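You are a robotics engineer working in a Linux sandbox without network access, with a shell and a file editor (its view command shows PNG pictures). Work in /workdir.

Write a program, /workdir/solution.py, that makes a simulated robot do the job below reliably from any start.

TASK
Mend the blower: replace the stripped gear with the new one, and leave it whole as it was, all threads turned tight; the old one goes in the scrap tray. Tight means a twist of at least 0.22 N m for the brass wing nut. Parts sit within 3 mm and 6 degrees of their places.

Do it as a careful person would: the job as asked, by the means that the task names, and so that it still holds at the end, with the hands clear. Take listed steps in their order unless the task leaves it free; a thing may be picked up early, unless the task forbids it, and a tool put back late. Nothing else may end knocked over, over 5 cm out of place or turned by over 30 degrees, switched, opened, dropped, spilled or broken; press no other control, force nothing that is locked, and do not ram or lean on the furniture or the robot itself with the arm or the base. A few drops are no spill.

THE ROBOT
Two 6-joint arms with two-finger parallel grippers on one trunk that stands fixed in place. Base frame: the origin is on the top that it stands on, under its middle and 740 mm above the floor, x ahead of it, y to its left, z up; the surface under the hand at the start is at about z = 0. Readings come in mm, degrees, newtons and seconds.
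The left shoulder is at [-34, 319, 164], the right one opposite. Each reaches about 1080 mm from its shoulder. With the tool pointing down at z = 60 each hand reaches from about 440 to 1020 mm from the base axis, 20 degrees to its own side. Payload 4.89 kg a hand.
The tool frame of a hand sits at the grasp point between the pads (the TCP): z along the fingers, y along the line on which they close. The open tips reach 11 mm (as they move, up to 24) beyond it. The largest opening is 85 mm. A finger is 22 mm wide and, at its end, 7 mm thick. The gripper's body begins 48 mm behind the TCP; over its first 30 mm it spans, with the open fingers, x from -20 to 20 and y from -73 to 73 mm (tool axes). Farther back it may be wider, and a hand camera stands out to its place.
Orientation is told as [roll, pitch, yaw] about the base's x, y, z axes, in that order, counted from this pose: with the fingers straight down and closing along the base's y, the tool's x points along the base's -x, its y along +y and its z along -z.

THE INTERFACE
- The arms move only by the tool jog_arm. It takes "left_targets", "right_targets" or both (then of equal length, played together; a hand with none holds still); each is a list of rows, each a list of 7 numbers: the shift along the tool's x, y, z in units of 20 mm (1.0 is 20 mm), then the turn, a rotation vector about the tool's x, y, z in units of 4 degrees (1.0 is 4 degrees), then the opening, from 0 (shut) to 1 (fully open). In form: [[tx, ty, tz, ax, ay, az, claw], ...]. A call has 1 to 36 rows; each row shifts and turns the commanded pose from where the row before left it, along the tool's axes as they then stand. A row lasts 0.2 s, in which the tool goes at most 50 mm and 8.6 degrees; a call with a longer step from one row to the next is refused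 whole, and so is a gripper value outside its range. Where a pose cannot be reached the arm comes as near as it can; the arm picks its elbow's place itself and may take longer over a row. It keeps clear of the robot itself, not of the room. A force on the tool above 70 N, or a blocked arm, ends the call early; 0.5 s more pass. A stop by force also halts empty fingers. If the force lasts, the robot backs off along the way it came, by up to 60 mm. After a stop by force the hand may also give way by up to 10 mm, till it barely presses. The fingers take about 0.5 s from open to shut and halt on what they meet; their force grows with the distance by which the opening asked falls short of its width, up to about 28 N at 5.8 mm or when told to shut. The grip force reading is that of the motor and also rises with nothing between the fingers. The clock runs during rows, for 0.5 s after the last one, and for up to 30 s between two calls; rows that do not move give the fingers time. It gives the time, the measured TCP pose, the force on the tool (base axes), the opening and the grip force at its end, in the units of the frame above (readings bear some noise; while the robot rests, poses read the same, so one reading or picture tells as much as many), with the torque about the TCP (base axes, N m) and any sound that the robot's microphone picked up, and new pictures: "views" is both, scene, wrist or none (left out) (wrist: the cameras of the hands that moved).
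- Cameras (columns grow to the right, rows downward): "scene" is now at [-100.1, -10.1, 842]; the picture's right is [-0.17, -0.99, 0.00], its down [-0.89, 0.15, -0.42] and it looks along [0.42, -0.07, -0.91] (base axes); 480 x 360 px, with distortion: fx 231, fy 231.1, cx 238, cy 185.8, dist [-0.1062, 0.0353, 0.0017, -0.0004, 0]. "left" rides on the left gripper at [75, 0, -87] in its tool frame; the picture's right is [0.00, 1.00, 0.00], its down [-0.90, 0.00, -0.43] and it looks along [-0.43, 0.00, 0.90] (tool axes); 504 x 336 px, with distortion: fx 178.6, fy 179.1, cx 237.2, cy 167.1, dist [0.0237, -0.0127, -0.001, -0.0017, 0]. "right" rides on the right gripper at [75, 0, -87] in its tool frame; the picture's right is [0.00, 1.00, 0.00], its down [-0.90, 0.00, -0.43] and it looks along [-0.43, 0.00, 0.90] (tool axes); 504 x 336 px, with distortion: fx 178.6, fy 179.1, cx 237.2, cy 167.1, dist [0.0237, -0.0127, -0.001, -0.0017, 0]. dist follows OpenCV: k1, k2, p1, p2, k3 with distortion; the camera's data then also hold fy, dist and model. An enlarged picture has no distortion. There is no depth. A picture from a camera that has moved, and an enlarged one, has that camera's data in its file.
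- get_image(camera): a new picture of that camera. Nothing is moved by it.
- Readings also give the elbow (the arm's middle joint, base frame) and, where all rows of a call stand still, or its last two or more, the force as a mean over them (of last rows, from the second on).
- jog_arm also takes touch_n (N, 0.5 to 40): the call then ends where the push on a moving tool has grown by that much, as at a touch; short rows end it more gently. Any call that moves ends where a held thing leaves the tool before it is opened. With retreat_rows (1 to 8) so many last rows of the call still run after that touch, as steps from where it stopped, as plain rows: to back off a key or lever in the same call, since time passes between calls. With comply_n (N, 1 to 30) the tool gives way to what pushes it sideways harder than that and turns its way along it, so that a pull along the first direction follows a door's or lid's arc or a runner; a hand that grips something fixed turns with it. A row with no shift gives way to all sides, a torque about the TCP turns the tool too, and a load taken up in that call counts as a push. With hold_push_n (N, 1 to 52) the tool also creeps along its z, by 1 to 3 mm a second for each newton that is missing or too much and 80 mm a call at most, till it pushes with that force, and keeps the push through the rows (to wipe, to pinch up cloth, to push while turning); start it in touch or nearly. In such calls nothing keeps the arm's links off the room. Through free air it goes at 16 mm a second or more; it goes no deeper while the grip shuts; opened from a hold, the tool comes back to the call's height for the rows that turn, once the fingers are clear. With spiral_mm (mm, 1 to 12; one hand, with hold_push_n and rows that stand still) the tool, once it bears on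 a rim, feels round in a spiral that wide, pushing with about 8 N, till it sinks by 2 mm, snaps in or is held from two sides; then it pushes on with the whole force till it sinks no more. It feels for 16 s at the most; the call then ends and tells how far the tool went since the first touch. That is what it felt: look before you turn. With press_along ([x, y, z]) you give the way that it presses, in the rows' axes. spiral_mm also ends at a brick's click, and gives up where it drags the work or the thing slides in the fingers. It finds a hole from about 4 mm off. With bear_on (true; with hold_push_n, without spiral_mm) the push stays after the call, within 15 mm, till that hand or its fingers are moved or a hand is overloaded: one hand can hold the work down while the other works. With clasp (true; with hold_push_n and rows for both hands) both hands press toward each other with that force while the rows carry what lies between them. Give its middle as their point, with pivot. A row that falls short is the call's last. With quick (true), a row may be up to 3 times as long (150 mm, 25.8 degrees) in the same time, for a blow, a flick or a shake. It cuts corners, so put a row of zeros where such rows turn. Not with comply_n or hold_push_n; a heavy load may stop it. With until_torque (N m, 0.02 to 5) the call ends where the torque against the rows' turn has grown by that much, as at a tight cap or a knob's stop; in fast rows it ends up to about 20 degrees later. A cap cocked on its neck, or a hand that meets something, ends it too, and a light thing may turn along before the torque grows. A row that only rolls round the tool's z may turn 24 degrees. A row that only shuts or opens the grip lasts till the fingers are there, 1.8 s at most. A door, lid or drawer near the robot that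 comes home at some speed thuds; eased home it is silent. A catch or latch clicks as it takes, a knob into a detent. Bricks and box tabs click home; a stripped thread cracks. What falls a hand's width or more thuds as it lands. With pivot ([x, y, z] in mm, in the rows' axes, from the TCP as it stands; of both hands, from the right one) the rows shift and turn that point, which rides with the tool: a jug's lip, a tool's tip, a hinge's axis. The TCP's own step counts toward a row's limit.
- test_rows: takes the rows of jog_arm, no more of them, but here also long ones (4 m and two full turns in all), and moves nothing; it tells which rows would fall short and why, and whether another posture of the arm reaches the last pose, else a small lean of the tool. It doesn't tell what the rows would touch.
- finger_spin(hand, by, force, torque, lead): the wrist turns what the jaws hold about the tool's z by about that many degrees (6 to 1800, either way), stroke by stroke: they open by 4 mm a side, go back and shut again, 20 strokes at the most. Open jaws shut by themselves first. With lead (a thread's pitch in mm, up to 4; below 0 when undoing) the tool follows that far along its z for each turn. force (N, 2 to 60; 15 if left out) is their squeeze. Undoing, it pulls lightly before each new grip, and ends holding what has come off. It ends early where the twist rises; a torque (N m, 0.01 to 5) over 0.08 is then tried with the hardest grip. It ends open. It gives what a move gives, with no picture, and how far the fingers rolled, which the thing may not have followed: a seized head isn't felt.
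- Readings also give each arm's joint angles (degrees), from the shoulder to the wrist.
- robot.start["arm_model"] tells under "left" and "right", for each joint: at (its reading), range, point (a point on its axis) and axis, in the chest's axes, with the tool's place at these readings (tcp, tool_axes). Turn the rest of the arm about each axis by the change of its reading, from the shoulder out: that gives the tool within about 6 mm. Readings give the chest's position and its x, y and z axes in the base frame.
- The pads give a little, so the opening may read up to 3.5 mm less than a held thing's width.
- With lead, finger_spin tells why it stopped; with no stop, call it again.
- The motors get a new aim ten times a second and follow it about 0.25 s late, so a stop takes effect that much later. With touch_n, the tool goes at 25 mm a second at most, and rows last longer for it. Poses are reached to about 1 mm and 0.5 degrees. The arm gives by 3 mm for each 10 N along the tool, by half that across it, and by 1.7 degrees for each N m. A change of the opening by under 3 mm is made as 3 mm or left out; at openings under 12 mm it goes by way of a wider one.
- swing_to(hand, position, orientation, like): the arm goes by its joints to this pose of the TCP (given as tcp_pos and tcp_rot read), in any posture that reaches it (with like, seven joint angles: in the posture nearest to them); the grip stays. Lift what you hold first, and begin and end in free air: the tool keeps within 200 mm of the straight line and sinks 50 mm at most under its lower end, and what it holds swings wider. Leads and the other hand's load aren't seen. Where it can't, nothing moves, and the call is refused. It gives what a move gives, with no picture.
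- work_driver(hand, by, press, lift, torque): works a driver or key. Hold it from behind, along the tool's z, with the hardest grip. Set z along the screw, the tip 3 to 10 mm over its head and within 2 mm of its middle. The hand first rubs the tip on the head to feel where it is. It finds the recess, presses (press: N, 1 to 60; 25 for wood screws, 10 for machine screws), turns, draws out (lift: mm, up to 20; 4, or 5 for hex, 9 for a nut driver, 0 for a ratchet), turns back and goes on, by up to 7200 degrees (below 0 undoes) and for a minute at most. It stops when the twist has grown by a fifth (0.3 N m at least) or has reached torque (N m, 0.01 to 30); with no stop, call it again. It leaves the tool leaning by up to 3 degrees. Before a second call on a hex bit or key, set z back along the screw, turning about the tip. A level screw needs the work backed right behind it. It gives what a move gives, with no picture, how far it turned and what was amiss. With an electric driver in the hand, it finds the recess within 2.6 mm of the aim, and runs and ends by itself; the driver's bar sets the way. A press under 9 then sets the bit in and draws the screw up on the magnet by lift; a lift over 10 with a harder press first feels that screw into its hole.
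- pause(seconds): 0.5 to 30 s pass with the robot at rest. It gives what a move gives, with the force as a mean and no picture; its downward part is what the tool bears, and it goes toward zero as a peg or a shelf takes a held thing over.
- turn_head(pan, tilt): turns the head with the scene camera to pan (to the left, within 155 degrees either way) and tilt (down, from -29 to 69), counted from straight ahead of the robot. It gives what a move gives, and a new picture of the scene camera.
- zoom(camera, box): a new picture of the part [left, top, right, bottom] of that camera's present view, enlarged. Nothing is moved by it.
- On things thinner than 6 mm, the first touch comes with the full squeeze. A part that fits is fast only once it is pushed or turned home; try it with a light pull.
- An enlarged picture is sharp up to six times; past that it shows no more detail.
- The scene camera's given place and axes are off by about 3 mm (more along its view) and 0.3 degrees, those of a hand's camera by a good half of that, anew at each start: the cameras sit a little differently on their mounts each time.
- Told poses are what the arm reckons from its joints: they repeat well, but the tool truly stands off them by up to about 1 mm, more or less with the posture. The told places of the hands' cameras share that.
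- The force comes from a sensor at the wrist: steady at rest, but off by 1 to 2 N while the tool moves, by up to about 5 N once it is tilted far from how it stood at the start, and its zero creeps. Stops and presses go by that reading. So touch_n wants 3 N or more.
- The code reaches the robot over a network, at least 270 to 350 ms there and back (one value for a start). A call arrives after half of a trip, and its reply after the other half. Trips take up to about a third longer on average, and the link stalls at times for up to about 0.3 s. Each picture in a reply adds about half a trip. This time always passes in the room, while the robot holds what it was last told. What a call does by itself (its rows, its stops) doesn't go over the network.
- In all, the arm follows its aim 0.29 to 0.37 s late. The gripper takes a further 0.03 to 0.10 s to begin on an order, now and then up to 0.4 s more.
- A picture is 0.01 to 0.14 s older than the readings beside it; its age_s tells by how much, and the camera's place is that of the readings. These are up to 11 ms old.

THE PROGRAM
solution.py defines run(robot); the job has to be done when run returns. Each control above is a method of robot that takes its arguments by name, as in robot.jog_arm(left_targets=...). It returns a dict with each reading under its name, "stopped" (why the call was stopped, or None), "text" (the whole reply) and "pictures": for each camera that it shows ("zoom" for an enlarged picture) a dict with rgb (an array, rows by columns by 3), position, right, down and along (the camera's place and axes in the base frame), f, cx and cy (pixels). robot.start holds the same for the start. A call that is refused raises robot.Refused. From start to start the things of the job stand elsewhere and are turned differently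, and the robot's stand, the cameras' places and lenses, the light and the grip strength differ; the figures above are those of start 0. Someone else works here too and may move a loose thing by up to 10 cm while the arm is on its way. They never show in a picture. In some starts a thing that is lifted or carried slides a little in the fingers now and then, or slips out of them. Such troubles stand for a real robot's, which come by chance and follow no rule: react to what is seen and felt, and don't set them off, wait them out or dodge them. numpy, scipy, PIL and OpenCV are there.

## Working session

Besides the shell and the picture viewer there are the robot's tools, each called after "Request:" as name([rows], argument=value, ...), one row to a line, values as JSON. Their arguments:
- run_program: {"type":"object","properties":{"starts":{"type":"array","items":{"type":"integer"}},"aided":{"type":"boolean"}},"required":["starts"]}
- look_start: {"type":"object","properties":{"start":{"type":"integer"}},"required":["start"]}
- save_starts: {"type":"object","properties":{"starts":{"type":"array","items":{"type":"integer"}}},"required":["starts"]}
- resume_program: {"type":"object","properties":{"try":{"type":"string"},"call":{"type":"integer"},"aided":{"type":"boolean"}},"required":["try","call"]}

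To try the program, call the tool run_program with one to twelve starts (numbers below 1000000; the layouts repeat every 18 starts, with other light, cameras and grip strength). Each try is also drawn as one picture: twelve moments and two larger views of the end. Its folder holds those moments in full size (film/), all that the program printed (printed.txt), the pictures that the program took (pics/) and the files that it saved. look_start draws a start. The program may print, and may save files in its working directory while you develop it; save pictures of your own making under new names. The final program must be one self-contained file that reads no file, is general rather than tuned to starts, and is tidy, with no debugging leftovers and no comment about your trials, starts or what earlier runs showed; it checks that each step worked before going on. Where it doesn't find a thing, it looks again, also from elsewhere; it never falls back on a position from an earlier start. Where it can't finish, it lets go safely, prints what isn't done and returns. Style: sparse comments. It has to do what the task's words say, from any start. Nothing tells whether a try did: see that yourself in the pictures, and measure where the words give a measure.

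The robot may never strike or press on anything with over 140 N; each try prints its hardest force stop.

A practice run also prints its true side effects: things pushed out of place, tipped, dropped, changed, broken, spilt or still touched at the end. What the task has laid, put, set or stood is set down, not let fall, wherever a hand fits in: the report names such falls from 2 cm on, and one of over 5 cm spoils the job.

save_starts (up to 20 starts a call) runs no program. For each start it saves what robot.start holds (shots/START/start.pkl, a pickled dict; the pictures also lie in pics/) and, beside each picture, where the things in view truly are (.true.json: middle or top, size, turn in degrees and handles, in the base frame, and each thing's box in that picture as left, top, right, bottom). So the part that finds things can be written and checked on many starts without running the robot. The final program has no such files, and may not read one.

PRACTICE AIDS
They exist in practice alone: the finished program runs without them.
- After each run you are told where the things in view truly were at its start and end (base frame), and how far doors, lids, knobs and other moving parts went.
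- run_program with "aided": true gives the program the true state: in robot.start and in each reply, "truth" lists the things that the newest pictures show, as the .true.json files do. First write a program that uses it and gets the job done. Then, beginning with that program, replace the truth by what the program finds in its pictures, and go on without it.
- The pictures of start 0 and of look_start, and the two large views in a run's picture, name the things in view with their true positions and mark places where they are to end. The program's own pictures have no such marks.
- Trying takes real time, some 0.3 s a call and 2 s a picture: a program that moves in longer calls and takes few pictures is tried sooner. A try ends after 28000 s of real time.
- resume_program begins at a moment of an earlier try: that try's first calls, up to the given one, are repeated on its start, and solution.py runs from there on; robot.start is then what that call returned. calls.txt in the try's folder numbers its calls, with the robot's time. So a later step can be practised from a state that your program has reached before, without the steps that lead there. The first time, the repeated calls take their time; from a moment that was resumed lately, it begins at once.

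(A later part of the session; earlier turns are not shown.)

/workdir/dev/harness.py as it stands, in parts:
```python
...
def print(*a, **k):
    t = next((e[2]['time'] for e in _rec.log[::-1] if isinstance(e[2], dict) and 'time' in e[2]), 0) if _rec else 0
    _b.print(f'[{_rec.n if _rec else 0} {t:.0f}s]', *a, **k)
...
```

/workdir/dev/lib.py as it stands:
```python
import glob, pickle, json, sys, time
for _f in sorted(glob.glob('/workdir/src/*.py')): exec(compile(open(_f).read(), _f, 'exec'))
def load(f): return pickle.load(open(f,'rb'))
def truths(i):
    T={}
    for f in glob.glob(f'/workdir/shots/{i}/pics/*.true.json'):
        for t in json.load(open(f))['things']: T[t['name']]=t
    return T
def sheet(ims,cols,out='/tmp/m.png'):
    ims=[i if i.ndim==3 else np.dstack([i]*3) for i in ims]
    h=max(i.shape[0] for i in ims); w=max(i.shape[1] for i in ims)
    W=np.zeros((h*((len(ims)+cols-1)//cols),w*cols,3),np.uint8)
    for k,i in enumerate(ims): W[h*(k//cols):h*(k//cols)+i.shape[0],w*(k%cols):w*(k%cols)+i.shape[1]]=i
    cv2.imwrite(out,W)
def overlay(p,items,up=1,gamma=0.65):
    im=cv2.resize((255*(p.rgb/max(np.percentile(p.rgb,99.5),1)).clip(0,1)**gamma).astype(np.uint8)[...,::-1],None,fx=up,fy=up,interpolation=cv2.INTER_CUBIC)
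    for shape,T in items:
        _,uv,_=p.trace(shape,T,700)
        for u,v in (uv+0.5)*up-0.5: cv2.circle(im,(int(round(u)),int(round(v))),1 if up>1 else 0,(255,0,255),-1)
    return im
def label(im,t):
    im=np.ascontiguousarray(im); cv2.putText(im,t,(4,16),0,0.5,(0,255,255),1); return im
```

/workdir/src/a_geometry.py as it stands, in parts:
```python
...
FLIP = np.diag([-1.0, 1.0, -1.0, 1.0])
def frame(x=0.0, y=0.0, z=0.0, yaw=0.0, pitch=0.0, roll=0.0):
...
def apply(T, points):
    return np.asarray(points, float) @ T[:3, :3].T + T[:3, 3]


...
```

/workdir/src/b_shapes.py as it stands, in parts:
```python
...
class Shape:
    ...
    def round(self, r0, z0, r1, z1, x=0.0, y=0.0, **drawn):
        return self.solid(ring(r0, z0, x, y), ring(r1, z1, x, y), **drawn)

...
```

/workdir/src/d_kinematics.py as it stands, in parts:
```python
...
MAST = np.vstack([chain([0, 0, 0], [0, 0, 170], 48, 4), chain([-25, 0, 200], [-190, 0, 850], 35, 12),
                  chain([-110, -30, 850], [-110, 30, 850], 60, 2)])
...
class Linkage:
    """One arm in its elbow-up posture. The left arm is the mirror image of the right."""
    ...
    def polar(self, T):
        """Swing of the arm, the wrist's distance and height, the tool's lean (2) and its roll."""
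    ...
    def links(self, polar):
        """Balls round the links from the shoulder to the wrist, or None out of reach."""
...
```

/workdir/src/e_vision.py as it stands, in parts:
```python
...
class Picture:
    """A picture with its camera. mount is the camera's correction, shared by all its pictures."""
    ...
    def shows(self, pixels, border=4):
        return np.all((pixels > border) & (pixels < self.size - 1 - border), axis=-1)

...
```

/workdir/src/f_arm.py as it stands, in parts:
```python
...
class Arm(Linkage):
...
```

Request:
run_program(starts=[54,55,57,60,61,63,64,65,67,69,70,71], aided=true)

```text
start 54: the program ran to its end; ended at 12 s after 10 calls; force stops 0; side effects: none; picture: runs/011_start54/film.png
truly, at the start (base frame, mm): blower housing middle [225.0, -198.0, 58.0], turned -84.0 degrees; new gear middle [290.0, -424.0, 13.0], turned -108.0 degrees; crank wheel middle [226.0, -274.0, 97.0], turned -84.0 degrees; gear cover middle [222.0, -237.0, 92.0], turned -84.0 degrees; hand crank middle [230.0, -317.0, 153.0], turned -84.0 degrees; brass wing nut middle [221.0, -217.0, 113.0], turned -84.0 degrees; scrap tray top [327.0, 320.0, 4.0], turned -90.0 degrees; leaflet middle [598.0, -369.0, 133.0], turned -86.0 degrees
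truly, at the end (base frame, mm): blower housing middle [225.0, -198.0, 58.0], turned -84.0 degrees; new gear middle [290.0, -424.0, 13.0], turned -108.0 degrees; gear cover middle [222.0, -237.0, 92.0], turned -84.0 degrees; hand crank middle [230.0, -317.0, 153.0], turned -84.0 degrees; brass wing nut middle [221.0, -217.0, 113.0], turned -84.0 degrees; scrap tray top [327.0, 320.0, 4.0], turned -90.0 degrees
[0 0s] files /workdir/runs/011_start54 ['src', 'shots', 'solution.py', 'dev', 'pics'] 1185
[2 5s] left True None [ 45.32 100.38 762.    -0.1    0.1    0.52] True
[4 8s] right True None [ 45.53 100.1  762.4   -0.2   -0.3    0.63] True
[10 10s] real 14 cpu 0

start 55: the program ran to its end; ended at 14 s after 10 calls; force stops 0; side effects: none; picture: runs/011_start55/film.png
truly, at the start (base frame, mm): blower housing middle [307.0, -86.0, 58.0], turned -46.0 degrees; new gear middle [419.0, -315.0, 13.0], turned -43.0 degrees; crank wheel middle [355.0, -145.0, 97.0], turned -46.0 degrees; gear cover middle [329.0, -118.0, 92.0], turned -46.0 degrees; hand crank middle [385.0, -176.0, 153.0], turned -46.0 degrees; brass wing nut middle [315.0, -103.0, 113.0], turned -46.0 degrees; scrap tray top [108.0, 77.0, 4.0], turned -48.0 degrees; leaflet middle [581.0, -25.0, 133.0], turned -41.0 degrees
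truly, at the end (base frame, mm): blower housing middle [307.0, -86.0, 58.0], turned -46.0 degrees; new gear middle [419.0, -315.0, 13.0], turned -43.0 degrees; crank wheel middle [355.0, -145.0, 97.0], turned -46.0 degrees; gear cover middle [329.0, -118.0, 92.0], turned -46.0 degrees; hand crank middle [385.0, -176.0, 153.0], turned -46.0 degrees; brass wing nut middle [315.0, -103.0, 113.0], turned -46.0 degrees; scrap tray top [108.0, 77.0, 4.0], turned -48.0 degrees
[0 0s] files /workdir/runs/011_start55 ['src', 'shots', 'solution.py', 'dev', 'pics'] 1185
[2 5s] left True None [ 44.2   95.73 763.59   0.21  -0.4   -0.8 ] True
[4 10s] right True None [ 45.32  99.55 762.8   -0.2   -0.1    0.52] True
[10 11s] real 16 cpu 1

start 57: the program ran to its end; ended at 15 s after 10 calls; force stops 0; side effects: none; picture: runs/011_start57/film.png
truly, at the start (base frame, mm): blower housing middle [179.0, 20.0, 58.0], turned -87.0 degrees; gear cover middle [175.0, -18.0, 92.0], turned -87.0 degrees; hand crank middle [179.0, -99.0, 153.0], turned -87.0 degrees; brass wing nut middle [174.0, 2.0, 113.0], turned -87.0 degrees; scrap tray top [227.0, 320.0, 4.0], turned -90.0 degrees; leaflet middle [437.0, -381.0, 133.0], turned -93.0 degrees
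truly, at the end (base frame, mm): blower housing middle [179.0, 20.0, 58.0], turned -87.0 degrees; new gear middle [226.0, -452.0, 13.0], turned -96.0 degrees; gear cover middle [175.0, -18.0, 92.0], turned -87.0 degrees; hand crank middle [179.0, -99.0, 153.0], turned -87.0 degrees; brass wing nut middle [174.0, 2.0, 113.0], turned -87.0 degrees; scrap tray top [227.0, 320.0, 4.0], turned -90.0 degrees
[0 0s] files /workdir/runs/011_start57 ['src', 'shots', 'solution.py', 'dev', 'pics'] 1185
[2 6s] left True None [ 45.63 103.65 762.7   -0.1    0.1    0.93] True
[4 11s] right True None [ 45.12  98.99 763.3   -0.1   -0.1    0.12] True
[10 12s] real 17 cpu 0

start 60: the program ran to its end; ended at 14 s after 10 calls; force stops 0; side effects: none; picture: runs/011_start60/film.png
truly, at the start (base frame, mm): blower housing middle [483.0, 159.0, 58.0], turned -150.0 degrees; new gear middle [166.0, -286.0, 13.0], turned -100.0 degrees; crank wheel middle [414.0, 127.0, 97.0], turned -150.0 degrees; gear cover middle [447.0, 145.0, 92.0], turned -150.0 degrees; hand crank middle [377.0, 106.0, 153.0], turned -150.0 degrees; brass wing nut middle [464.0, 155.0, 113.0], turned -150.0 degrees; scrap tray top [327.0, 420.0, 4.0], turned -90.0 degrees; leaflet middle [630.0, -259.0, 133.0], turned -92.0 degrees
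truly, at the end (base frame, mm): blower housing middle [483.0, 159.0, 58.0], turned -150.0 degrees; new gear middle [166.0, -286.0, 13.0], turned -100.0 degrees; crank wheel middle [414.0, 127.0, 97.0], turned -150.0 degrees; gear cover middle [447.0, 145.0, 92.0], turned -150.0 degrees; hand crank middle [377.0, 106.0, 153.0], turned -150.0 degrees; brass wing nut middle [464.0, 155.0, 113.0], turned -150.0 degrees; scrap tray top [327.0, 420.0, 4.0], turned -90.0 degrees
[0 0s] files /workdir/runs/011_start60 ['src', 'shots', 'solution.py', 'dev', 'pics'] 1185
[2 5s] left True None [ 44.5   96.63 762.7    0.1   -0.3   -0.6 ] True
[4 9s] right True None [ 44.88  98.57 763.3    0.1   -0.1    0.18] True
[10 11s] real 16 cpu 1

start 61: the program ran to its end; ended at 12 s after 10 calls; force stops 0; side effects: none; picture: runs/011_start61/film.png
truly, at the start (base frame, mm): blower housing middle [197.0, -184.0, 58.0], turned -77.0 degrees; new gear middle [265.0, -528.0, 13.0], turned -92.0 degrees; crank wheel middle [207.0, -259.0, 97.0], turned -77.0 degrees; gear cover middle [199.0, -222.0, 92.0], turned -77.0 degrees; hand crank middle [217.0, -301.0, 153.0], turned -77.0 degrees; brass wing nut middle [194.0, -203.0, 113.0], turned -77.0 degrees; scrap tray top [177.0, 270.0, 4.0], turned -90.0 degrees; leaflet middle [500.0, -444.0, 133.0], turned -98.0 degrees
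truly, at the end (base frame, mm): blower housing middle [197.0, -184.0, 58.0], turned -77.0 degrees; new gear middle [265.0, -528.0, 13.0], turned -92.0 degrees; gear cover middle [199.0, -222.0, 92.0], turned -77.0 degrees; hand crank middle [217.0, -301.0, 153.0], turned -77.0 degrees; brass wing nut middle [194.0, -203.0, 113.0], turned -77.0 degrees; scrap tray top [177.0, 270.0, 4.0], turned -90.0 degrees
[0 0s] files /workdir/runs/011_start61 ['src', 'shots', 'solution.py', 'dev', 'pics'] 1185
[2 4s] left True None [ 45.16 100.01 763.2   -0.     0.     0.26] True
[4 8s] right True None [ 45.76 101.78 763.4   -0.3   -0.19   1.06] True
[10 10s] real 16 cpu 1

start 63: the program ran to its end; ended at 11 s after 10 calls; force stops 0; side effects: none; picture: runs/011_start63/film.png
truly, at the start (base frame, mm): blower housing middle [320.0, -241.0, 58.0], turned -135.0 degrees; new gear middle [202.0, -371.0, 13.0], turned -96.0 degrees; crank wheel middle [262.0, -290.0, 97.0], turned -135.0 degrees; gear cover middle [289.0, -263.0, 92.0], turned -135.0 degrees; hand crank middle [232.0, -321.0, 153.0], turned -135.0 degrees; brass wing nut middle [303.0, -249.0, 113.0], turned -135.0 degrees; scrap tray top [277.0, 270.0, 4.0], turned -90.0 degrees
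truly, at the end (base frame, mm): blower housing middle [320.0, -241.0, 58.0], turned -135.0 degrees; new gear middle [202.0, -371.0, 13.0], turned -96.0 degrees; crank wheel middle [262.0, -290.0, 97.0], turned -135.0 degrees; gear cover middle [289.0, -263.0, 92.0], turned -135.0 degrees; hand crank middle [232.0, -321.0, 153.0], turned -135.0 degrees; brass wing nut middle [303.0, -249.0, 113.0], turned -135.0 degrees; scrap tray top [277.0, 270.0, 4.0], turned -90.0 degrees
[0 0s] files /workdir/runs/011_start63 ['src', 'shots', 'solution.py', 'dev', 'pics'] 1185
[2 4s] left True None [ 45.08  98.68 762.6   -0.1   -0.2   -0.12] True
[4 7s] right True None [ 44.62  96.7  763.59   0.    -0.5   -0.48] True
[10 9s] real 13 cpu 0

start 64: the program ran to its end; ended at 14 s after 10 calls; force stops 0; side effects: none; picture: runs/011_start64/film.png
truly, at the start (base frame, mm): blower housing middle [223.0, 28.0, 58.0], turned -87.0 degrees; gear cover middle [219.0, -11.0, 92.0], turned -87.0 degrees; hand crank middle [223.0, -91.0, 153.0], turned -87.0 degrees; brass wing nut middle [217.0, 9.0, 113.0], turned -87.0 degrees; scrap tray top [177.0, 270.0, 4.0], turned -90.0 degrees; leaflet middle [442.0, -449.0, 133.0], turned -92.0 degrees
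truly, at the end (base frame, mm): blower housing middle [223.0, 28.0, 58.0], turned -87.0 degrees; new gear middle [262.0, -504.0, 13.0], turned -90.0 degrees; gear cover middle [219.0, -11.0, 92.0], turned -87.0 degrees; hand crank middle [223.0, -91.0, 153.0], turned -87.0 degrees; brass wing nut middle [217.0, 9.0, 113.0], turned -87.0 degrees; scrap tray top [177.0, 270.0, 4.0], turned -90.0 degrees
[0 0s] files /workdir/runs/011_start64 ['src', 'shots', 'solution.py', 'dev', 'pics'] 1185
[2 4s] left True None [ 45.41  98.49 762.39  -0.11  -0.6    0.51] True
[4 10s] right True None [ 44.96  96.77 761.8   -0.1   -0.2   -0.04] True
[10 12s] real 17 cpu 1

start 65: the program ran to its end; ended at 8 s after 4 calls; force stops 0; side effects: none; picture: runs/011_start65/film.png
truly, at the start (base frame, mm): blower housing middle [262.0, -263.0, 58.0], turned -107.0 degrees; new gear middle [304.0, -390.0, 13.0], turned -70.0 degrees; crank wheel middle [233.0, -334.0, 97.0], turned -107.0 degrees; gear cover middle [244.0, -298.0, 92.0], turned -107.0 degrees; hand crank middle [221.0, -375.0, 153.0], turned -107.0 degrees; brass wing nut middle [250.0, -279.0, 113.0], turned -107.0 degrees; scrap tray top [204.0, 21.0, 4.0], turned -106.0 degrees; leaflet middle [593.0, -47.0, 133.0], turned -34.0 degrees; scrap tray middle [204.0, 21.0, 12.0], turned -106.0 degrees
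truly, at the end (base frame, mm): blower housing middle [262.0, -263.0, 58.0], turned -107.0 degrees; new gear middle [304.0, -390.0, 13.0], turned -70.0 degrees; crank wheel middle [233.0, -334.0, 97.0], turned -107.0 degrees; gear cover middle [244.0, -298.0, 92.0], turned -107.0 degrees; hand crank middle [221.0, -375.0, 153.0], turned -107.0 degrees; brass wing nut middle [250.0, -279.0, 113.0], turned -107.0 degrees; scrap tray top [204.0, 21.0, 4.0], turned -106.0 degrees
[0 0s] files /workdir/runs/011_start65 ['src', 'shots', 'solution.py', 'dev', 'pics'] 1185
[2 4s] left True None [ 44.63  98.84 763.7   -0.     0.    -0.27] True
Traceback (most recent call last):
  File "solution.py", line 736, in run
    try: _real_run(_rec)
         ~~~~~~~~~^^^^^^
  File "solution.py", line 692, in run
    print(a.name,a.can(way),a.jog(a.rows(way,45)),a.polar(a.at),a.parked)
                            ~~~~~^^^^^^^^^^^^^^^^
  File "solution.py", line 650, in jog
    raise Stuck(f'the {self.name} hand fell short')
<run_path>.Stuck: the right hand fell short
Traceback (most recent call last):
  File "solution.py", line 736, in run
    try: _real_run(_rec)
         ~~~~~~~~~^^^^^^
  File "solution.py", line 692, in run
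    print(a.name,a.can(way),a.jog(a.rows(way,45)),a.polar(a.at),a.parked)
                            ~~~~~^^^^^^^^^^^^^^^^
  File "solution.py", line 650, in jog
    raise Stuck(f'the {self.name} hand fell short')
<run_path>.Stuck: the right hand fell short

[4 8s] real 7 cpu 0

start 67: the program ran to its end; ended at 13 s after 10 calls; force stops 0; side effects: none; picture: runs/011_start67/film.png
truly, at the start (base frame, mm): blower housing middle [275.0, 140.0, 58.0], turned -118.0 degrees; new gear middle [168.0, -341.0, 13.0], turned -97.0 degrees; crank wheel middle [233.0, 77.0, 97.0], turned -118.0 degrees; gear cover middle [251.0, 110.0, 92.0], turned -118.0 degrees; hand crank middle [213.0, 39.0, 153.0], turned -118.0 degrees; brass wing nut middle [260.0, 127.0, 113.0], turned -118.0 degrees; scrap tray top [277.0, 420.0, 4.0], turned -90.0 degrees; leaflet middle [621.0, -185.0, 133.0], turned -91.0 degrees; scrap tray middle [277.0, 420.0, 12.0], turned -90.0 degrees
truly, at the end (base frame, mm): blower housing middle [275.0, 140.0, 58.0], turned -118.0 degrees; new gear middle [168.0, -341.0, 13.0], turned -97.0 degrees; crank wheel middle [233.0, 77.0, 97.0], turned -118.0 degrees; gear cover middle [251.0, 110.0, 92.0], turned -118.0 degrees; hand crank middle [213.0, 39.0, 153.0], turned -118.0 degrees; brass wing nut middle [260.0, 127.0, 113.0], turned -118.0 degrees; scrap tray top [277.0, 420.0, 4.0], turned -90.0 degrees
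[0 0s] files /workdir/runs/011_start67 ['src', 'shots', 'solution.py', 'dev', 'pics'] 1185
[2 4s] left True None [ 45.36  99.85 763.2   -0.1   -0.1    0.56] True
[4 9s] right True None [ 45.45  99.34 763.3   -0.2   -0.3    0.35] True
[10 11s] real 15 cpu 1

start 69: the simulator could not run this start; take another

start 70: the program ran to its end; ended at 14 s after 10 calls; force stops 0; side effects: none; picture: runs/011_start70/film.png
truly, at the start (base frame, mm): blower housing middle [191.0, -200.0, 58.0], turned -35.0 degrees; new gear middle [364.0, -338.0, 13.0], turned -76.0 degrees; crank wheel middle [250.0, -248.0, 97.0], turned -35.0 degrees; gear cover middle [219.0, -227.0, 92.0], turned -35.0 degrees; hand crank middle [285.0, -273.0, 153.0], turned -35.0 degrees; brass wing nut middle [203.0, -215.0, 113.0], turned -35.0 degrees; scrap tray top [272.0, 75.0, 4.0], turned -147.0 degrees; leaflet middle [591.0, -277.0, 133.0], turned -105.0 degrees; scrap tray middle [272.0, 75.0, 12.0], turned -147.0 degrees
truly, at the end (base frame, mm): blower housing middle [191.0, -200.0, 58.0], turned -35.0 degrees; new gear middle [364.0, -338.0, 13.0], turned -76.0 degrees; crank wheel middle [250.0, -248.0, 97.0], turned -35.0 degrees; gear cover middle [219.0, -227.0, 92.0], turned -35.0 degrees; hand crank middle [285.0, -273.0, 153.0], turned -35.0 degrees; brass wing nut middle [203.0, -215.0, 113.0], turned -35.0 degrees; scrap tray top [272.0, 75.0, 4.0], turned -147.0 degrees
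[0 0s] files /workdir/runs/011_start70 ['src', 'shots', 'solution.py', 'dev', 'pics'] 1185
[2 4s] left True None [ 44.79  98.09 762.9    0.    -0.1   -0.31] True
[4 9s] right True None [ 45.56 101.24 763.3   -0.2   -0.1    0.76] True
[10 11s] real 17 cpu 1

start 71: the program ran to its end; ended at 15 s after 10 calls; force stops 0; side effects: none; picture: runs/011_start71/film.png
truly, at the start (base frame, mm): blower housing middle [214.0, -70.0, 58.0], turned -38.0 degrees; new gear middle [394.0, -208.0, 13.0], turned -60.0 degrees; gear cover middle [240.0, -99.0, 92.0], turned -38.0 degrees; hand crank middle [304.0, -148.0, 153.0], turned -38.0 degrees; brass wing nut middle [224.0, -87.0, 113.0], turned -38.0 degrees; scrap tray top [14.0, 173.0, 4.0], turned 28.0 degrees; leaflet middle [496.0, 47.0, 133.0], turned -41.0 degrees; pipe rack middle [804.0, -709.0, 51.0], turned -45.0 degrees
truly, at the end (base frame, mm): blower housing middle [214.0, -70.0, 58.0], turned -38.0 degrees; new gear middle [394.0, -208.0, 13.0], turned -60.0 degrees; gear cover middle [240.0, -99.0, 92.0], turned -38.0 degrees; hand crank middle [304.0, -148.0, 153.0], turned -38.0 degrees; brass wing nut middle [224.0, -87.0, 113.0], turned -38.0 degrees; scrap tray top [14.0, 173.0, 4.0], turned 28.0 degrees
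[0 0s] files /workdir/runs/011_start71 ['src', 'shots', 'solution.py', 'dev', 'pics'] 1185
[2 5s] left True None [ 44.59  99.25 763.2    0.1    0.    -0.51] True
[4 11s] right True None [ 45.52 101.9  762.1   -0.1    0.1    0.52] True
[10 12s] real 17 cpu 0
```

```bash
ls /workdir/runs
```

```text
002_start3
003_start8
004_start8
005_start8
006_start8
007_start4
008_start8
011_start54
011_start55
011_start57
011_start60
011_start61
011_start63
011_start64
011_start65
011_start67
011_start70
011_start71
```

```bash
cd /workdir && cat >> dev/lib.py <<'EOF'
def loadlog(d):
    log=load(d if d.endswith('.pkl') else f'/workdir/runs/{d}/log.pkl')
    for _,_,r in log:
        if isinstance(r,dict):
            for p in (r.get('pictures') or {}).values():
                if 'png' in p: p['rgb']=cv2.imdecode(np.frombuffer(p.pop('png'),np.uint8),1)
    return log
np.set_printoptions(precision=2, suppress=True, linewidth=200)
EOF
cd dev && python3 -c "
from lib import *
L=loadlog('011_start65')
print(L[0][2]['right_tcp_pos'],L[0][2]['right_joint angles'])
for n,k,r in L[3:]: print(n,len(list(k.values())[0]),r['text'][:1500])
ims=[]
for d in sorted(glob.glob('/workdir/runs/011*')):
    L=loadlog(d+'/log.pkl')
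    if len(L)>6: ims.append(L[5][2]['pictures']['scene']['rgb'][...,::-1])
L=loadlog('011_start71'); ims+=[L[k][2]['pictures']['zoom']['rgb'][...,::-1] for k in (6,7)]
sheet(ims,4)
"
```

```text
[143.5, -788.3, 307.5] [123.5, -90.7, 0.0, 86.6, -4.1, 90.1, 123.5]
test_rows 20 right hand would fall short: row 7, 8, 9, 10, 11, 12, 13, 14, 15, 16, 17, 18, 19, 20 (row 7: joint 1 at its end (1 is at the shoulder); short by 14.0 mm and 1.0 degrees; another posture of the arm reaches the last pose)
jog_arm 26 time: 7.7
left_tcp_pos: [36.0, 255.3, 685.7]
left_tcp_rot: [0.0, 0.0, -44.8]
left_ft_force: [0.4, -0.3, 0.5]
left_moment: [0.06, 0.04, -0.02]
left_finger_gap: 85.0
left_gripper_force: 0.1
left_joint angles: [44.7, -20.1, 0.0, 41.7, 21.7, 90.0, -0.1]
left_elbow: [-49.0, 518.0, 563.1]
right_tcp_pos: [318.3, -602.5, 466.2]
right_tcp_rot: [0.3, 0.1, 12.0]
right_ft_force: [-0.5, 0.1, 0.1]
right_moment: [0.0, -0.09, -0.01]
right_finger_gap: 85.0
right_gripper_force: 0.1
right_joint angles: [169.6, -69.1, 0.0, 70.4, 1.5, 90.3, 157.6]
right_elbow: [449.0, -498.0, 316.1]
right hand out of reach, approached as far as the arm can: row 9 (row 9: joint 1 at its end (1 is at the shoulder); short by 27.0 mm and 1.0 degrees)
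right joints allow a turn about the tool's z of: [10.0, -330.0]
chest position: [-0.1, -0.1, 164.0]
chest axes: [[1.0, 0.0002, 0.0], [-0.0002, 1.0, 0.0], [0.0, 0.0, 1.0]]
head pan, tilt: [-17.6, 64.1]
```

View /tmp/m.png

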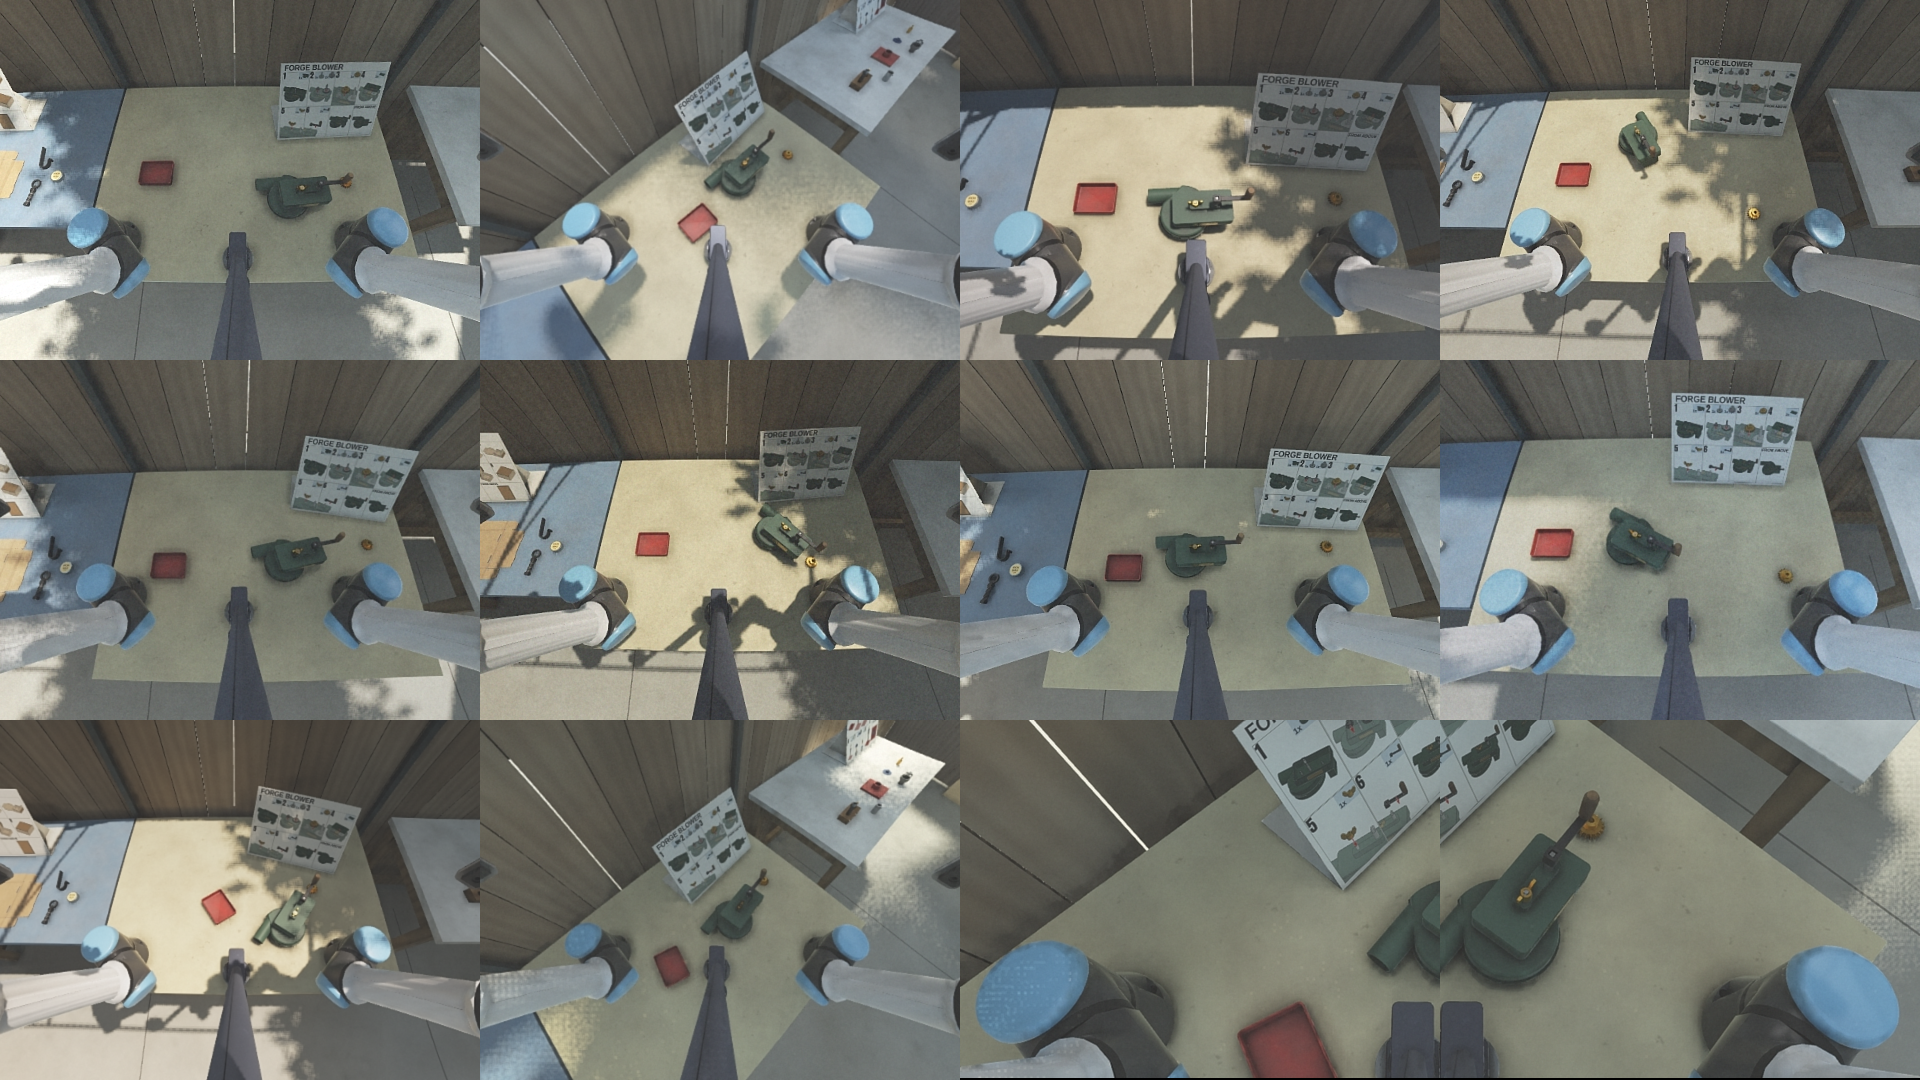

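Request:
save_starts(starts=[83,101,119,137,155,173,72,90,108,79,97,115,81,99,117,86,104,88,106,87])

```text
shots/83: start.pkl, pics/000_scene.true.json, pics/000_right.true.json, pics/000_left.true.json
shots/101: start.pkl, pics/000_scene.true.json, pics/000_right.true.json, pics/000_left.true.json
shots/119: start.pkl, pics/000_scene.true.json, pics/000_right.true.json, pics/000_left.true.json
shots/137: start.pkl, pics/000_scene.true.json, pics/000_right.true.json, pics/000_left.true.json
shots/155: start.pkl, pics/000_scene.true.json, pics/000_right.true.json, pics/000_left.true.json
shots/173: start.pkl, pics/000_scene.true.json, pics/000_right.true.json, pics/000_left.true.json
shots/72: start.pkl, pics/000_scene.true.json, pics/000_right.true.json, pics/000_left.true.json
shots/90: start.pkl, pics/000_scene.true.json, pics/000_right.true.json, pics/000_left.true.json
shots/108: start.pkl, pics/000_scene.true.json, pics/000_right.true.json, pics/000_left.true.json
shots/79: start.pkl, pics/000_scene.true.json, pics/000_right.true.json, pics/000_left.true.json
shots/97: start.pkl, pics/000_scene.true.json, pics/000_right.true.json, pics/000_left.true.json
shots/115: start.pkl, pics/000_scene.true.json, pics/000_right.true.json, pics/000_left.true.json
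shots/81: start.pkl, pics/000_scene.true.json, pics/000_right.true.json, pics/000_left.true.json
shots/99: start.pkl, pics/000_scene.true.json, pics/000_right.true.json, pics/000_left.true.json
shots/117: start.pkl, pics/000_scene.true.json, pics/000_right.true.json, pics/000_left.true.json
shots/86: start.pkl, pics/000_scene.true.json, pics/000_right.true.json, pics/000_left.true.json
shots/104: start.pkl, pics/000_scene.true.json, pics/000_right.true.json, pics/000_left.true.json
shots/88: start.pkl, pics/000_scene.true.json, pics/000_right.true.json, pics/000_left.true.json
shots/106: start.pkl, pics/000_scene.true.json, pics/000_right.true.json, pics/000_left.true.json
shots/87: start.pkl, pics/000_scene.true.json, pics/000_right.true.json, pics/000_left.true.json
```

```bash
cd /workdir/dev && python3 -c "
from lib import *
S=[(int(f.split('/')[-2]),load(f)) for f in glob.glob('/workdir/shots/*/start.pkl')]+[(int(d.split('start')[1]),loadlog(d+'/log.pkl')[0][2]) for d in glob.glob('/workdir/runs/011*')]
for i,s in sorted(S,key=lambda t:(t[0]%18,t[0])):
    l,r=s['left_joint angles'],s['right_joint angles']
    odd=any(abs(j[0])>50 or j[1]<-52 or abs(j[5]-90)>2 or abs(j[4]-85)>28 for j in (l,r))
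    if odd or i%18 in(11,7): print(i%18,i,'ODD' if odd else '',s['left_tcp_pos'],l,s['right_tcp_pos'],r,s['right_tcp_rot'])
print(len(S))
"
```

```text
7 7  [474.1, -27.4, 385.0] [34.5, 14.5, 0.0, 67.9, 82.4, 90.0, 34.5] [217.3, -321.9, 401.1] [-14.3, -47.6, 0.0, 108.2, 60.7, 90.0, -14.4] [0.0, -0.1, 0.1]
7 25  [468.5, -77.2, 403.2] [38.6, 20.1, 0.0, 57.8, 77.9, 89.9, 38.5] [304.3, -363.7, 324.8] [-19.3, -39.9, 0.0, 118.7, 78.8, 90.0, -19.6] [0.0, -0.1, 0.2]
7 43  [388.0, -13.6, 369.8] [38.6, 4.9, 0.0, 81.5, 86.3, 90.0, 38.7] [321.1, -349.5, 378.3] [-14.6, -34.7, 0.0, 108.9, 74.1, 90.0, -14.7] [0.0, 0.0, 0.0]
7 61  [465.8, -91.0, 332.1] [39.7, 20.2, 0.0, 68.2, 88.4, 90.0, 39.7] [314.8, -356.1, 304.9] [-16.6, -38.3, 0.0, 121.1, 82.8, 90.0, -16.5] [0.0, -0.1, -0.1]
7 79 ODD [560.9, -14.3, 311.3] [29.2, 21.7, 0.0, 69.0, 90.7, 90.0, 29.2] [210.3, -326.4, 314.7] [-17.3, -54.8, 0.0, 122.7, 67.9, 90.0, -17.3] [0.0, 0.0, 0.0]
7 97  [388.3, -11.8, 358.4] [38.4, 4.5, 0.0, 83.6, 88.2, 90.0, 38.4] [311.8, -357.4, 380.0] [-17.1, -36.4, 0.0, 109.2, 72.8, 90.0, -17.0] [0.0, 0.0, -0.1]
7 115  [384.8, -51.1, 350.5] [41.9, 8.7, 0.0, 80.1, 88.8, 90.0, 41.8] [319.3, -352.1, 345.2] [-15.3, -36.4, 0.0, 114.5, 78.2, 90.0, -15.2] [0.0, -0.1, -0.1]
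11 11  [386.4, -39.5, 353.3] [40.8, 7.5, 0.0, 81.0, 88.5, 90.0, 40.9] [368.2, -423.1, 403.9] [-26.3, -28.0, 0.0, 102.2, 74.2, 90.0, -26.3] [0.0, 0.0, 0.0]
11 29 ODD [469.1, -71.3, 389.8] [38.1, 19.1, 0.0, 61.2, 80.3, 90.0, 38.1] [213.8, -324.2, 299.9] [-15.8, -54.8, 0.0, 125.0, 70.3, 90.0, -15.9] [0.0, -0.1, 0.1]
11 47  [388.6, -14.1, 362.2] [38.6, 4.9, 0.0, 82.7, 87.5, 90.0, 38.7] [380.8, -463.4, 354.7] [-32.2, -27.1, 0.0, 109.2, 82.1, 90.0, -32.2] [0.0, 0.0, 0.0]
11 65 ODD [380.7, -75.0, 395.4] [43.9, 11.8, 0.0, 69.8, 81.6, 90.0, 43.9] [143.5, -788.3, 307.5] [123.5, -90.7, 0.0, 86.6, -4.1, 90.1, 123.5] [0.1, -0.1, 0.0]
11 83  [467.7, -81.7, 347.2] [38.9, 19.4, 0.0, 67.0, 86.4, 90.0, 39.0] [388.9, -469.0, 369.5] [-32.2, -25.5, 0.0, 106.1, 80.7, 90.0, -32.3] [0.0, 0.0, 0.1]
11 101 ODD [383.9, -60.2, 353.0] [42.6, 9.7, 0.0, 78.6, 88.3, 90.0, 42.6] [211.6, -325.2, 352.2] [-16.5, -52.1, 0.0, 116.5, 64.5, 90.0, -16.7] [-0.1, -0.1, 0.2]
11 119  [473.9, -27.4, 298.6] [34.5, 14.2, 0.0, 81.0, 95.2, 90.0, 34.5] [214.6, -323.7, 398.1] [-15.5, -48.4, 0.0, 108.7, 60.4, 90.0, -15.5] [0.0, -0.1, 0.0]
11 137  [466.1, -88.6, 323.3] [39.5, 19.9, 0.0, 69.8, 89.7, 90.0, 39.5] [346.9, -441.4, 389.6] [-32.0, -31.7, 0.0, 106.0, 74.4, 90.0, -32.0] [0.0, -0.1, 0.0]
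11 155  [387.9, -21.7, 365.0] [39.3, 5.7, 0.0, 81.4, 87.0, 90.0, 39.3] [451.7, -481.6, 370.3] [-28.7, -15.9, 0.0, 100.1, 84.1, 90.0, -28.7] [0.1, 0.1, 0.0]
11 173  [474.7, -8.6, 396.6] [33.0, 12.8, 0.0, 68.4, 81.1, 90.0, 33.0] [342.2, -444.6, 366.3] [-33.2, -33.1, 0.0, 110.1, 77.0, 90.0, -33.3] [0.0, 0.0, 0.1]
16 106 ODD [381.9, -67.2, 425.8] [43.3, 11.8, 0.0, 65.3, 77.0, 90.1, 43.3] [305.1, -777.8, 351.5] [-73.5, -10.7, 0.0, 98.9, 88.2, 90.2, -73.6] [0.0, 0.2, 0.1]
84
```

View /workdir/runs/011_start65/film.png

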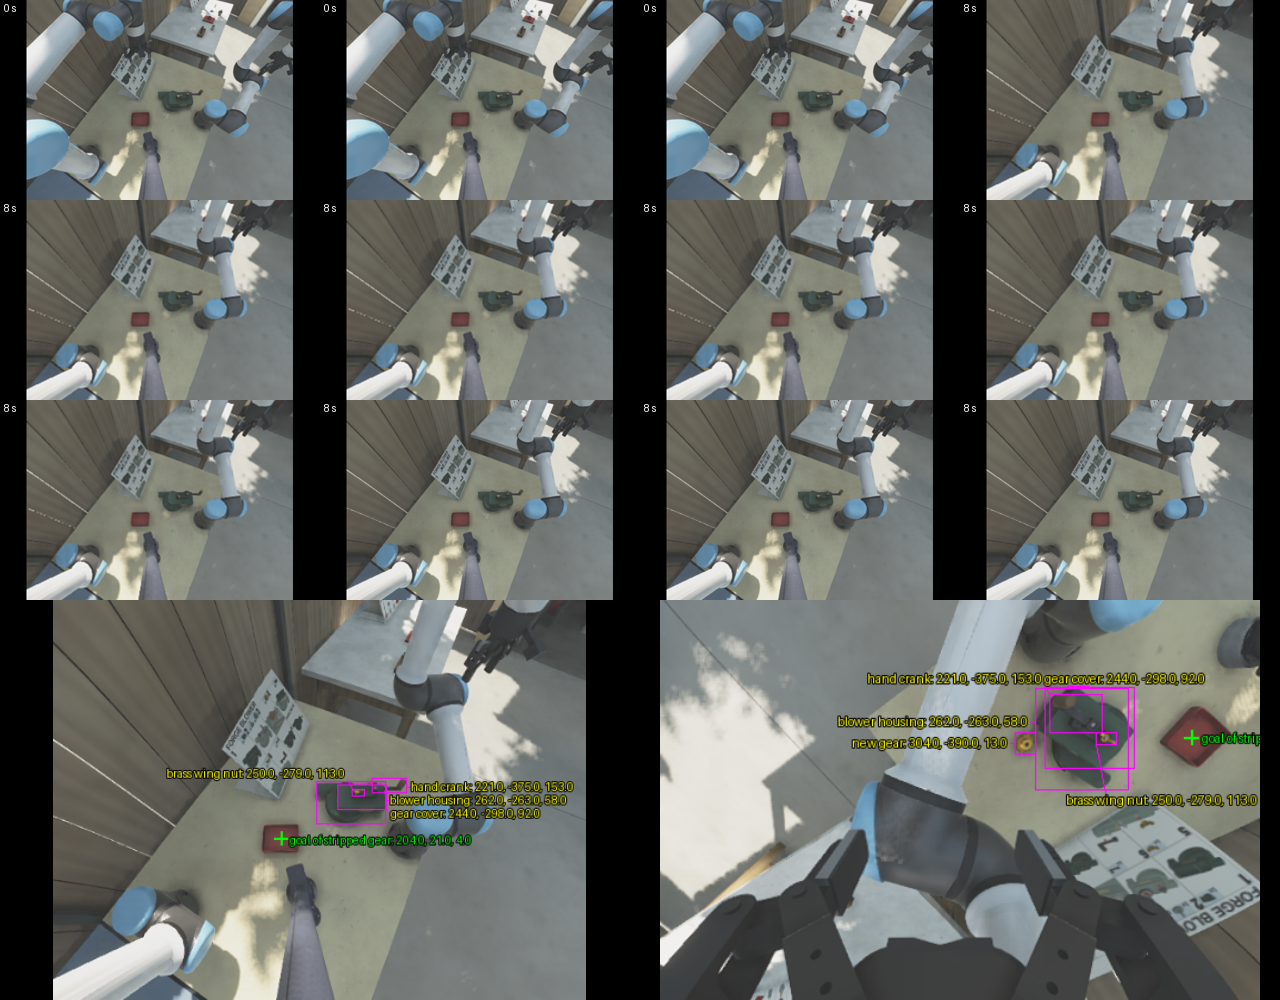

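```bash
cd /workdir && cat > src/e_wtable.py <<'EOF'


# ---------------------------------------------------------------- the table

CELL = 4.0
CELLS = np.stack(np.meshgrid(np.arange(-260, 900, CELL), np.arange(-860, 860, CELL), indexing='ij'), -1)
MIDDLE = (np.abs(CELLS[..., 0] - 250) < 180) & (np.abs(CELLS[..., 1]) < 480)


def disc(radius):
    return cv2.getStructuringElement(cv2.MORPH_ELLIPSE, (2 * int(radius / CELL) + 1,) * 2)


def cell_of(points):
    index = np.round((np.asarray(points)[..., :2] - CELLS[0, 0]) / CELL).astype(int)
    return tuple(np.moveaxis(np.clip(index, 0, np.array(CELLS.shape[:2]) - 1), -1, 0))


def tints(picture, z):
    """The picture laid over the table's cells, as masks for the colours that matter."""
    pixels = picture.pixels(np.dstack([CELLS, np.full(CELLS.shape[:2], z)]))
    rgb = cv2.remap(cv2.GaussianBlur(picture.rgb.astype(np.float32), (0, 0), 0.7), pixels.astype(np.float32), None,
                    cv2.INTER_LINEAR)
    seen = picture.shows(pixels, 1)
    red, green, blue = np.log(cv2.GaussianBlur(rgb, (0, 0), 0.8) + 3).transpose(2, 0, 1)
    # Sun and shade change the warmth of a colour, but hardly its leaning to green.
    warmth, greenness = red - blue, green - 0.52 * red - 0.48 * blue
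    usual = seen & MIDDLE if np.sum(seen & MIDDLE) > 500 else seen
    shade = np.percentile(warmth[usual], 25)
    greenness -= np.median(greenness[usual])
    glare = (rgb.max(2) > 240) & (green - blue > 0.02)
    return {'table': seen & ((cv2.GaussianBlur(greenness, (0, 0), 1.3) > -0.02) & (warmth > -0.2) | glare),
            'green': seen & (greenness > 0.012) & (red - green < shade / 2 - 0.11) & (warmth > -0.22),
            'red': seen & (greenness < -0.18) & (warmth > 0.2),
            'gold': seen & (greenness > -0.07) & (warmth > np.median(warmth[usual]) + 0.28)}


def patches(mask, least):
    """The cells of each patch with at least that area (mm2), the largest first."""
    count, labels, stats, _ = cv2.connectedComponentsWithStats(cv2.morphologyEx(np.uint8(mask), cv2.MORPH_CLOSE, disc(8)))
    areas = stats[:, cv2.CC_STAT_AREA] * CELL ** 2
    return [labels == k for k in sorted(range(1, count), key=lambda k: -areas[k]) if areas[k] >= least]


class Table:
    """Where the table is seen to be, and where the hands may go low."""

    def __init__(self, picture, robot_balls):
        top = patches(cv2.morphologyEx(np.uint8(tints(picture, 0)['table']), cv2.MORPH_OPEN, disc(26)), 0)[0]
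        for hole in patches(~top, 0):
            top |= hole & (hole.sum() * CELL ** 2 < 30000)
        eye, hidden = picture.eye[:3, 3], np.zeros(top.shape, np.uint8)
        for *centre, radius in robot_balls[robot_balls[:, 2] < 450]:
            grown = eye[2] / (eye[2] - centre[2])
            cv2.circle(hidden, [int(k) for k in cell_of(eye + (centre - eye) * grown)[::-1]],
                       int((radius + 30) * grown / CELL), 1, -1)
        self.top = top
        self.inside = self.depth(top)
        self.open = self.depth(cv2.morphologyEx(np.uint8(top) | hidden, cv2.MORPH_CLOSE, disc(40)) > 0)

    @staticmethod
    def depth(mask):
        inner, outer = (cv2.distanceTransform(np.uint8(m), cv2.DIST_L2, 5) for m in (mask, ~mask))
        return (inner - outer) * CELL

    def room(self, balls):
        """Anything not seen to be table may stand as high as a leaflet."""
        aside = self.open[cell_of(balls)] - balls[:, 3] + 20
        return float(np.maximum(aside, balls[:, 2] - balls[:, 3] - 275).min())
EOF
cat > dev/t_survey.py <<'EOF'
from lib import *
A={'left':Linkage([60,420,164]),'right':Linkage([60,-420,164])}
ims=[]
pics=[(d[-2:],loadlog(d+'/log.pkl')) for d in sorted(glob.glob('/workdir/runs/011*'))]
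pics=[(n,L[5][2]['pictures']['scene'],None) for n,L in pics if len(L)>6]
for i in (18,19,21,36,39,45,9,16,26,47,2,5,35,24): s=load(f'/workdir/shots/{i}/start.pkl'); pics.append((str(i),s['pictures']['scene'],s))
for n,d,s in pics:
    p=Picture(d)
    q=lambda h: Arm.PARK if s is None else A[h].polar(frame(*s[h+'_tcp_pos'])@FLIP)
    balls=np.vstack([MAST]+[np.vstack([a.foot,a.links(q(h))]) for h,a in A.items()])
    t0=time.time(); t=Table(p,balls); m=tints(p,0); 
    uv=p.pixels(np.dstack([CELLS,0*CELLS[...,0]])).astype(np.float32); im=cv2.remap(p.rgb,uv,None,1)[...,::-1].copy()
    im[m['green']]=(0,255,0); im[m['red']]=(255,0,255); im[m['gold']]=(0,160,255)
    im[abs(t.inside)<5]=(255,255,0); im[abs(t.open)<5]=(0,0,255)
    ims.append(label(cv2.resize(im[::-1,::-1],None,fx=.75,fy=.75,interpolation=cv2.INTER_AREA),n))
sheet(ims,6)
EOF
cd dev && python3 t_survey.py
```

```text
(no output)
```

View /tmp/m.png

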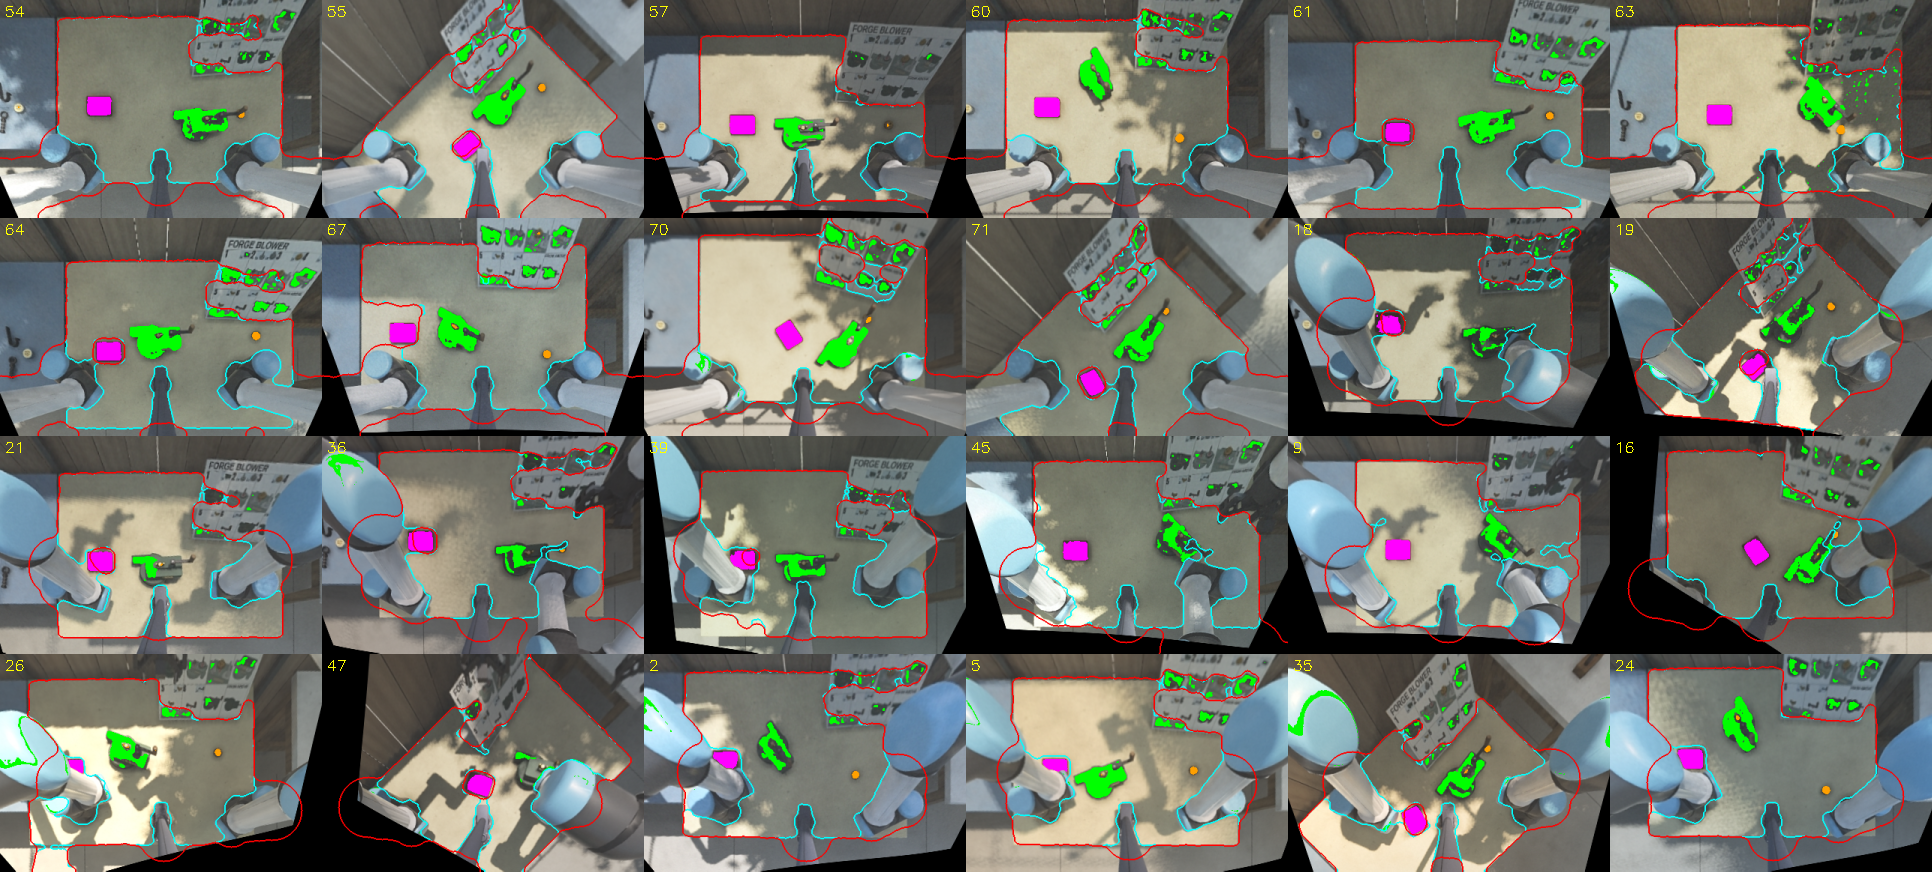

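```bash
cd /workdir/dev && cat > t_leaf.py <<'EOF'
from lib import *
ims=[]
for d,i in (('011_start54',0),('011_start57',3),('011_start67',13),('011_start55',1),('011_start63',9),('011_start71',17)):
    L=loadlog(d); t=truths(i)['leaflet']; T=frame(*t['centre'][:2],0,t['yaw'])
    p=Picture(L[5][2]['pictures']['scene'])
    U,V=np.meshgrid(np.arange(-240,240,.75),np.arange(1.15,-.15,-.0026))
    P=apply(T,np.dstack([U,-96.5*(1-V),265*V]))
    im=cv2.remap(p.rgb,p.pixels(P).astype(np.float32),None,cv2.INTER_CUBIC)[...,::-1].copy()
    for u in range(-210,211,105):
        for v in np.arange(0,1.01,.1): cv2.circle(im,(int((u+240)/.75),int((1.15-v)/.0026)),2,(0,0,255),-1)
    ims.append(im)
sheet(ims,3)
EOF
python3 t_leaf.py
```

```text
(no output)
```

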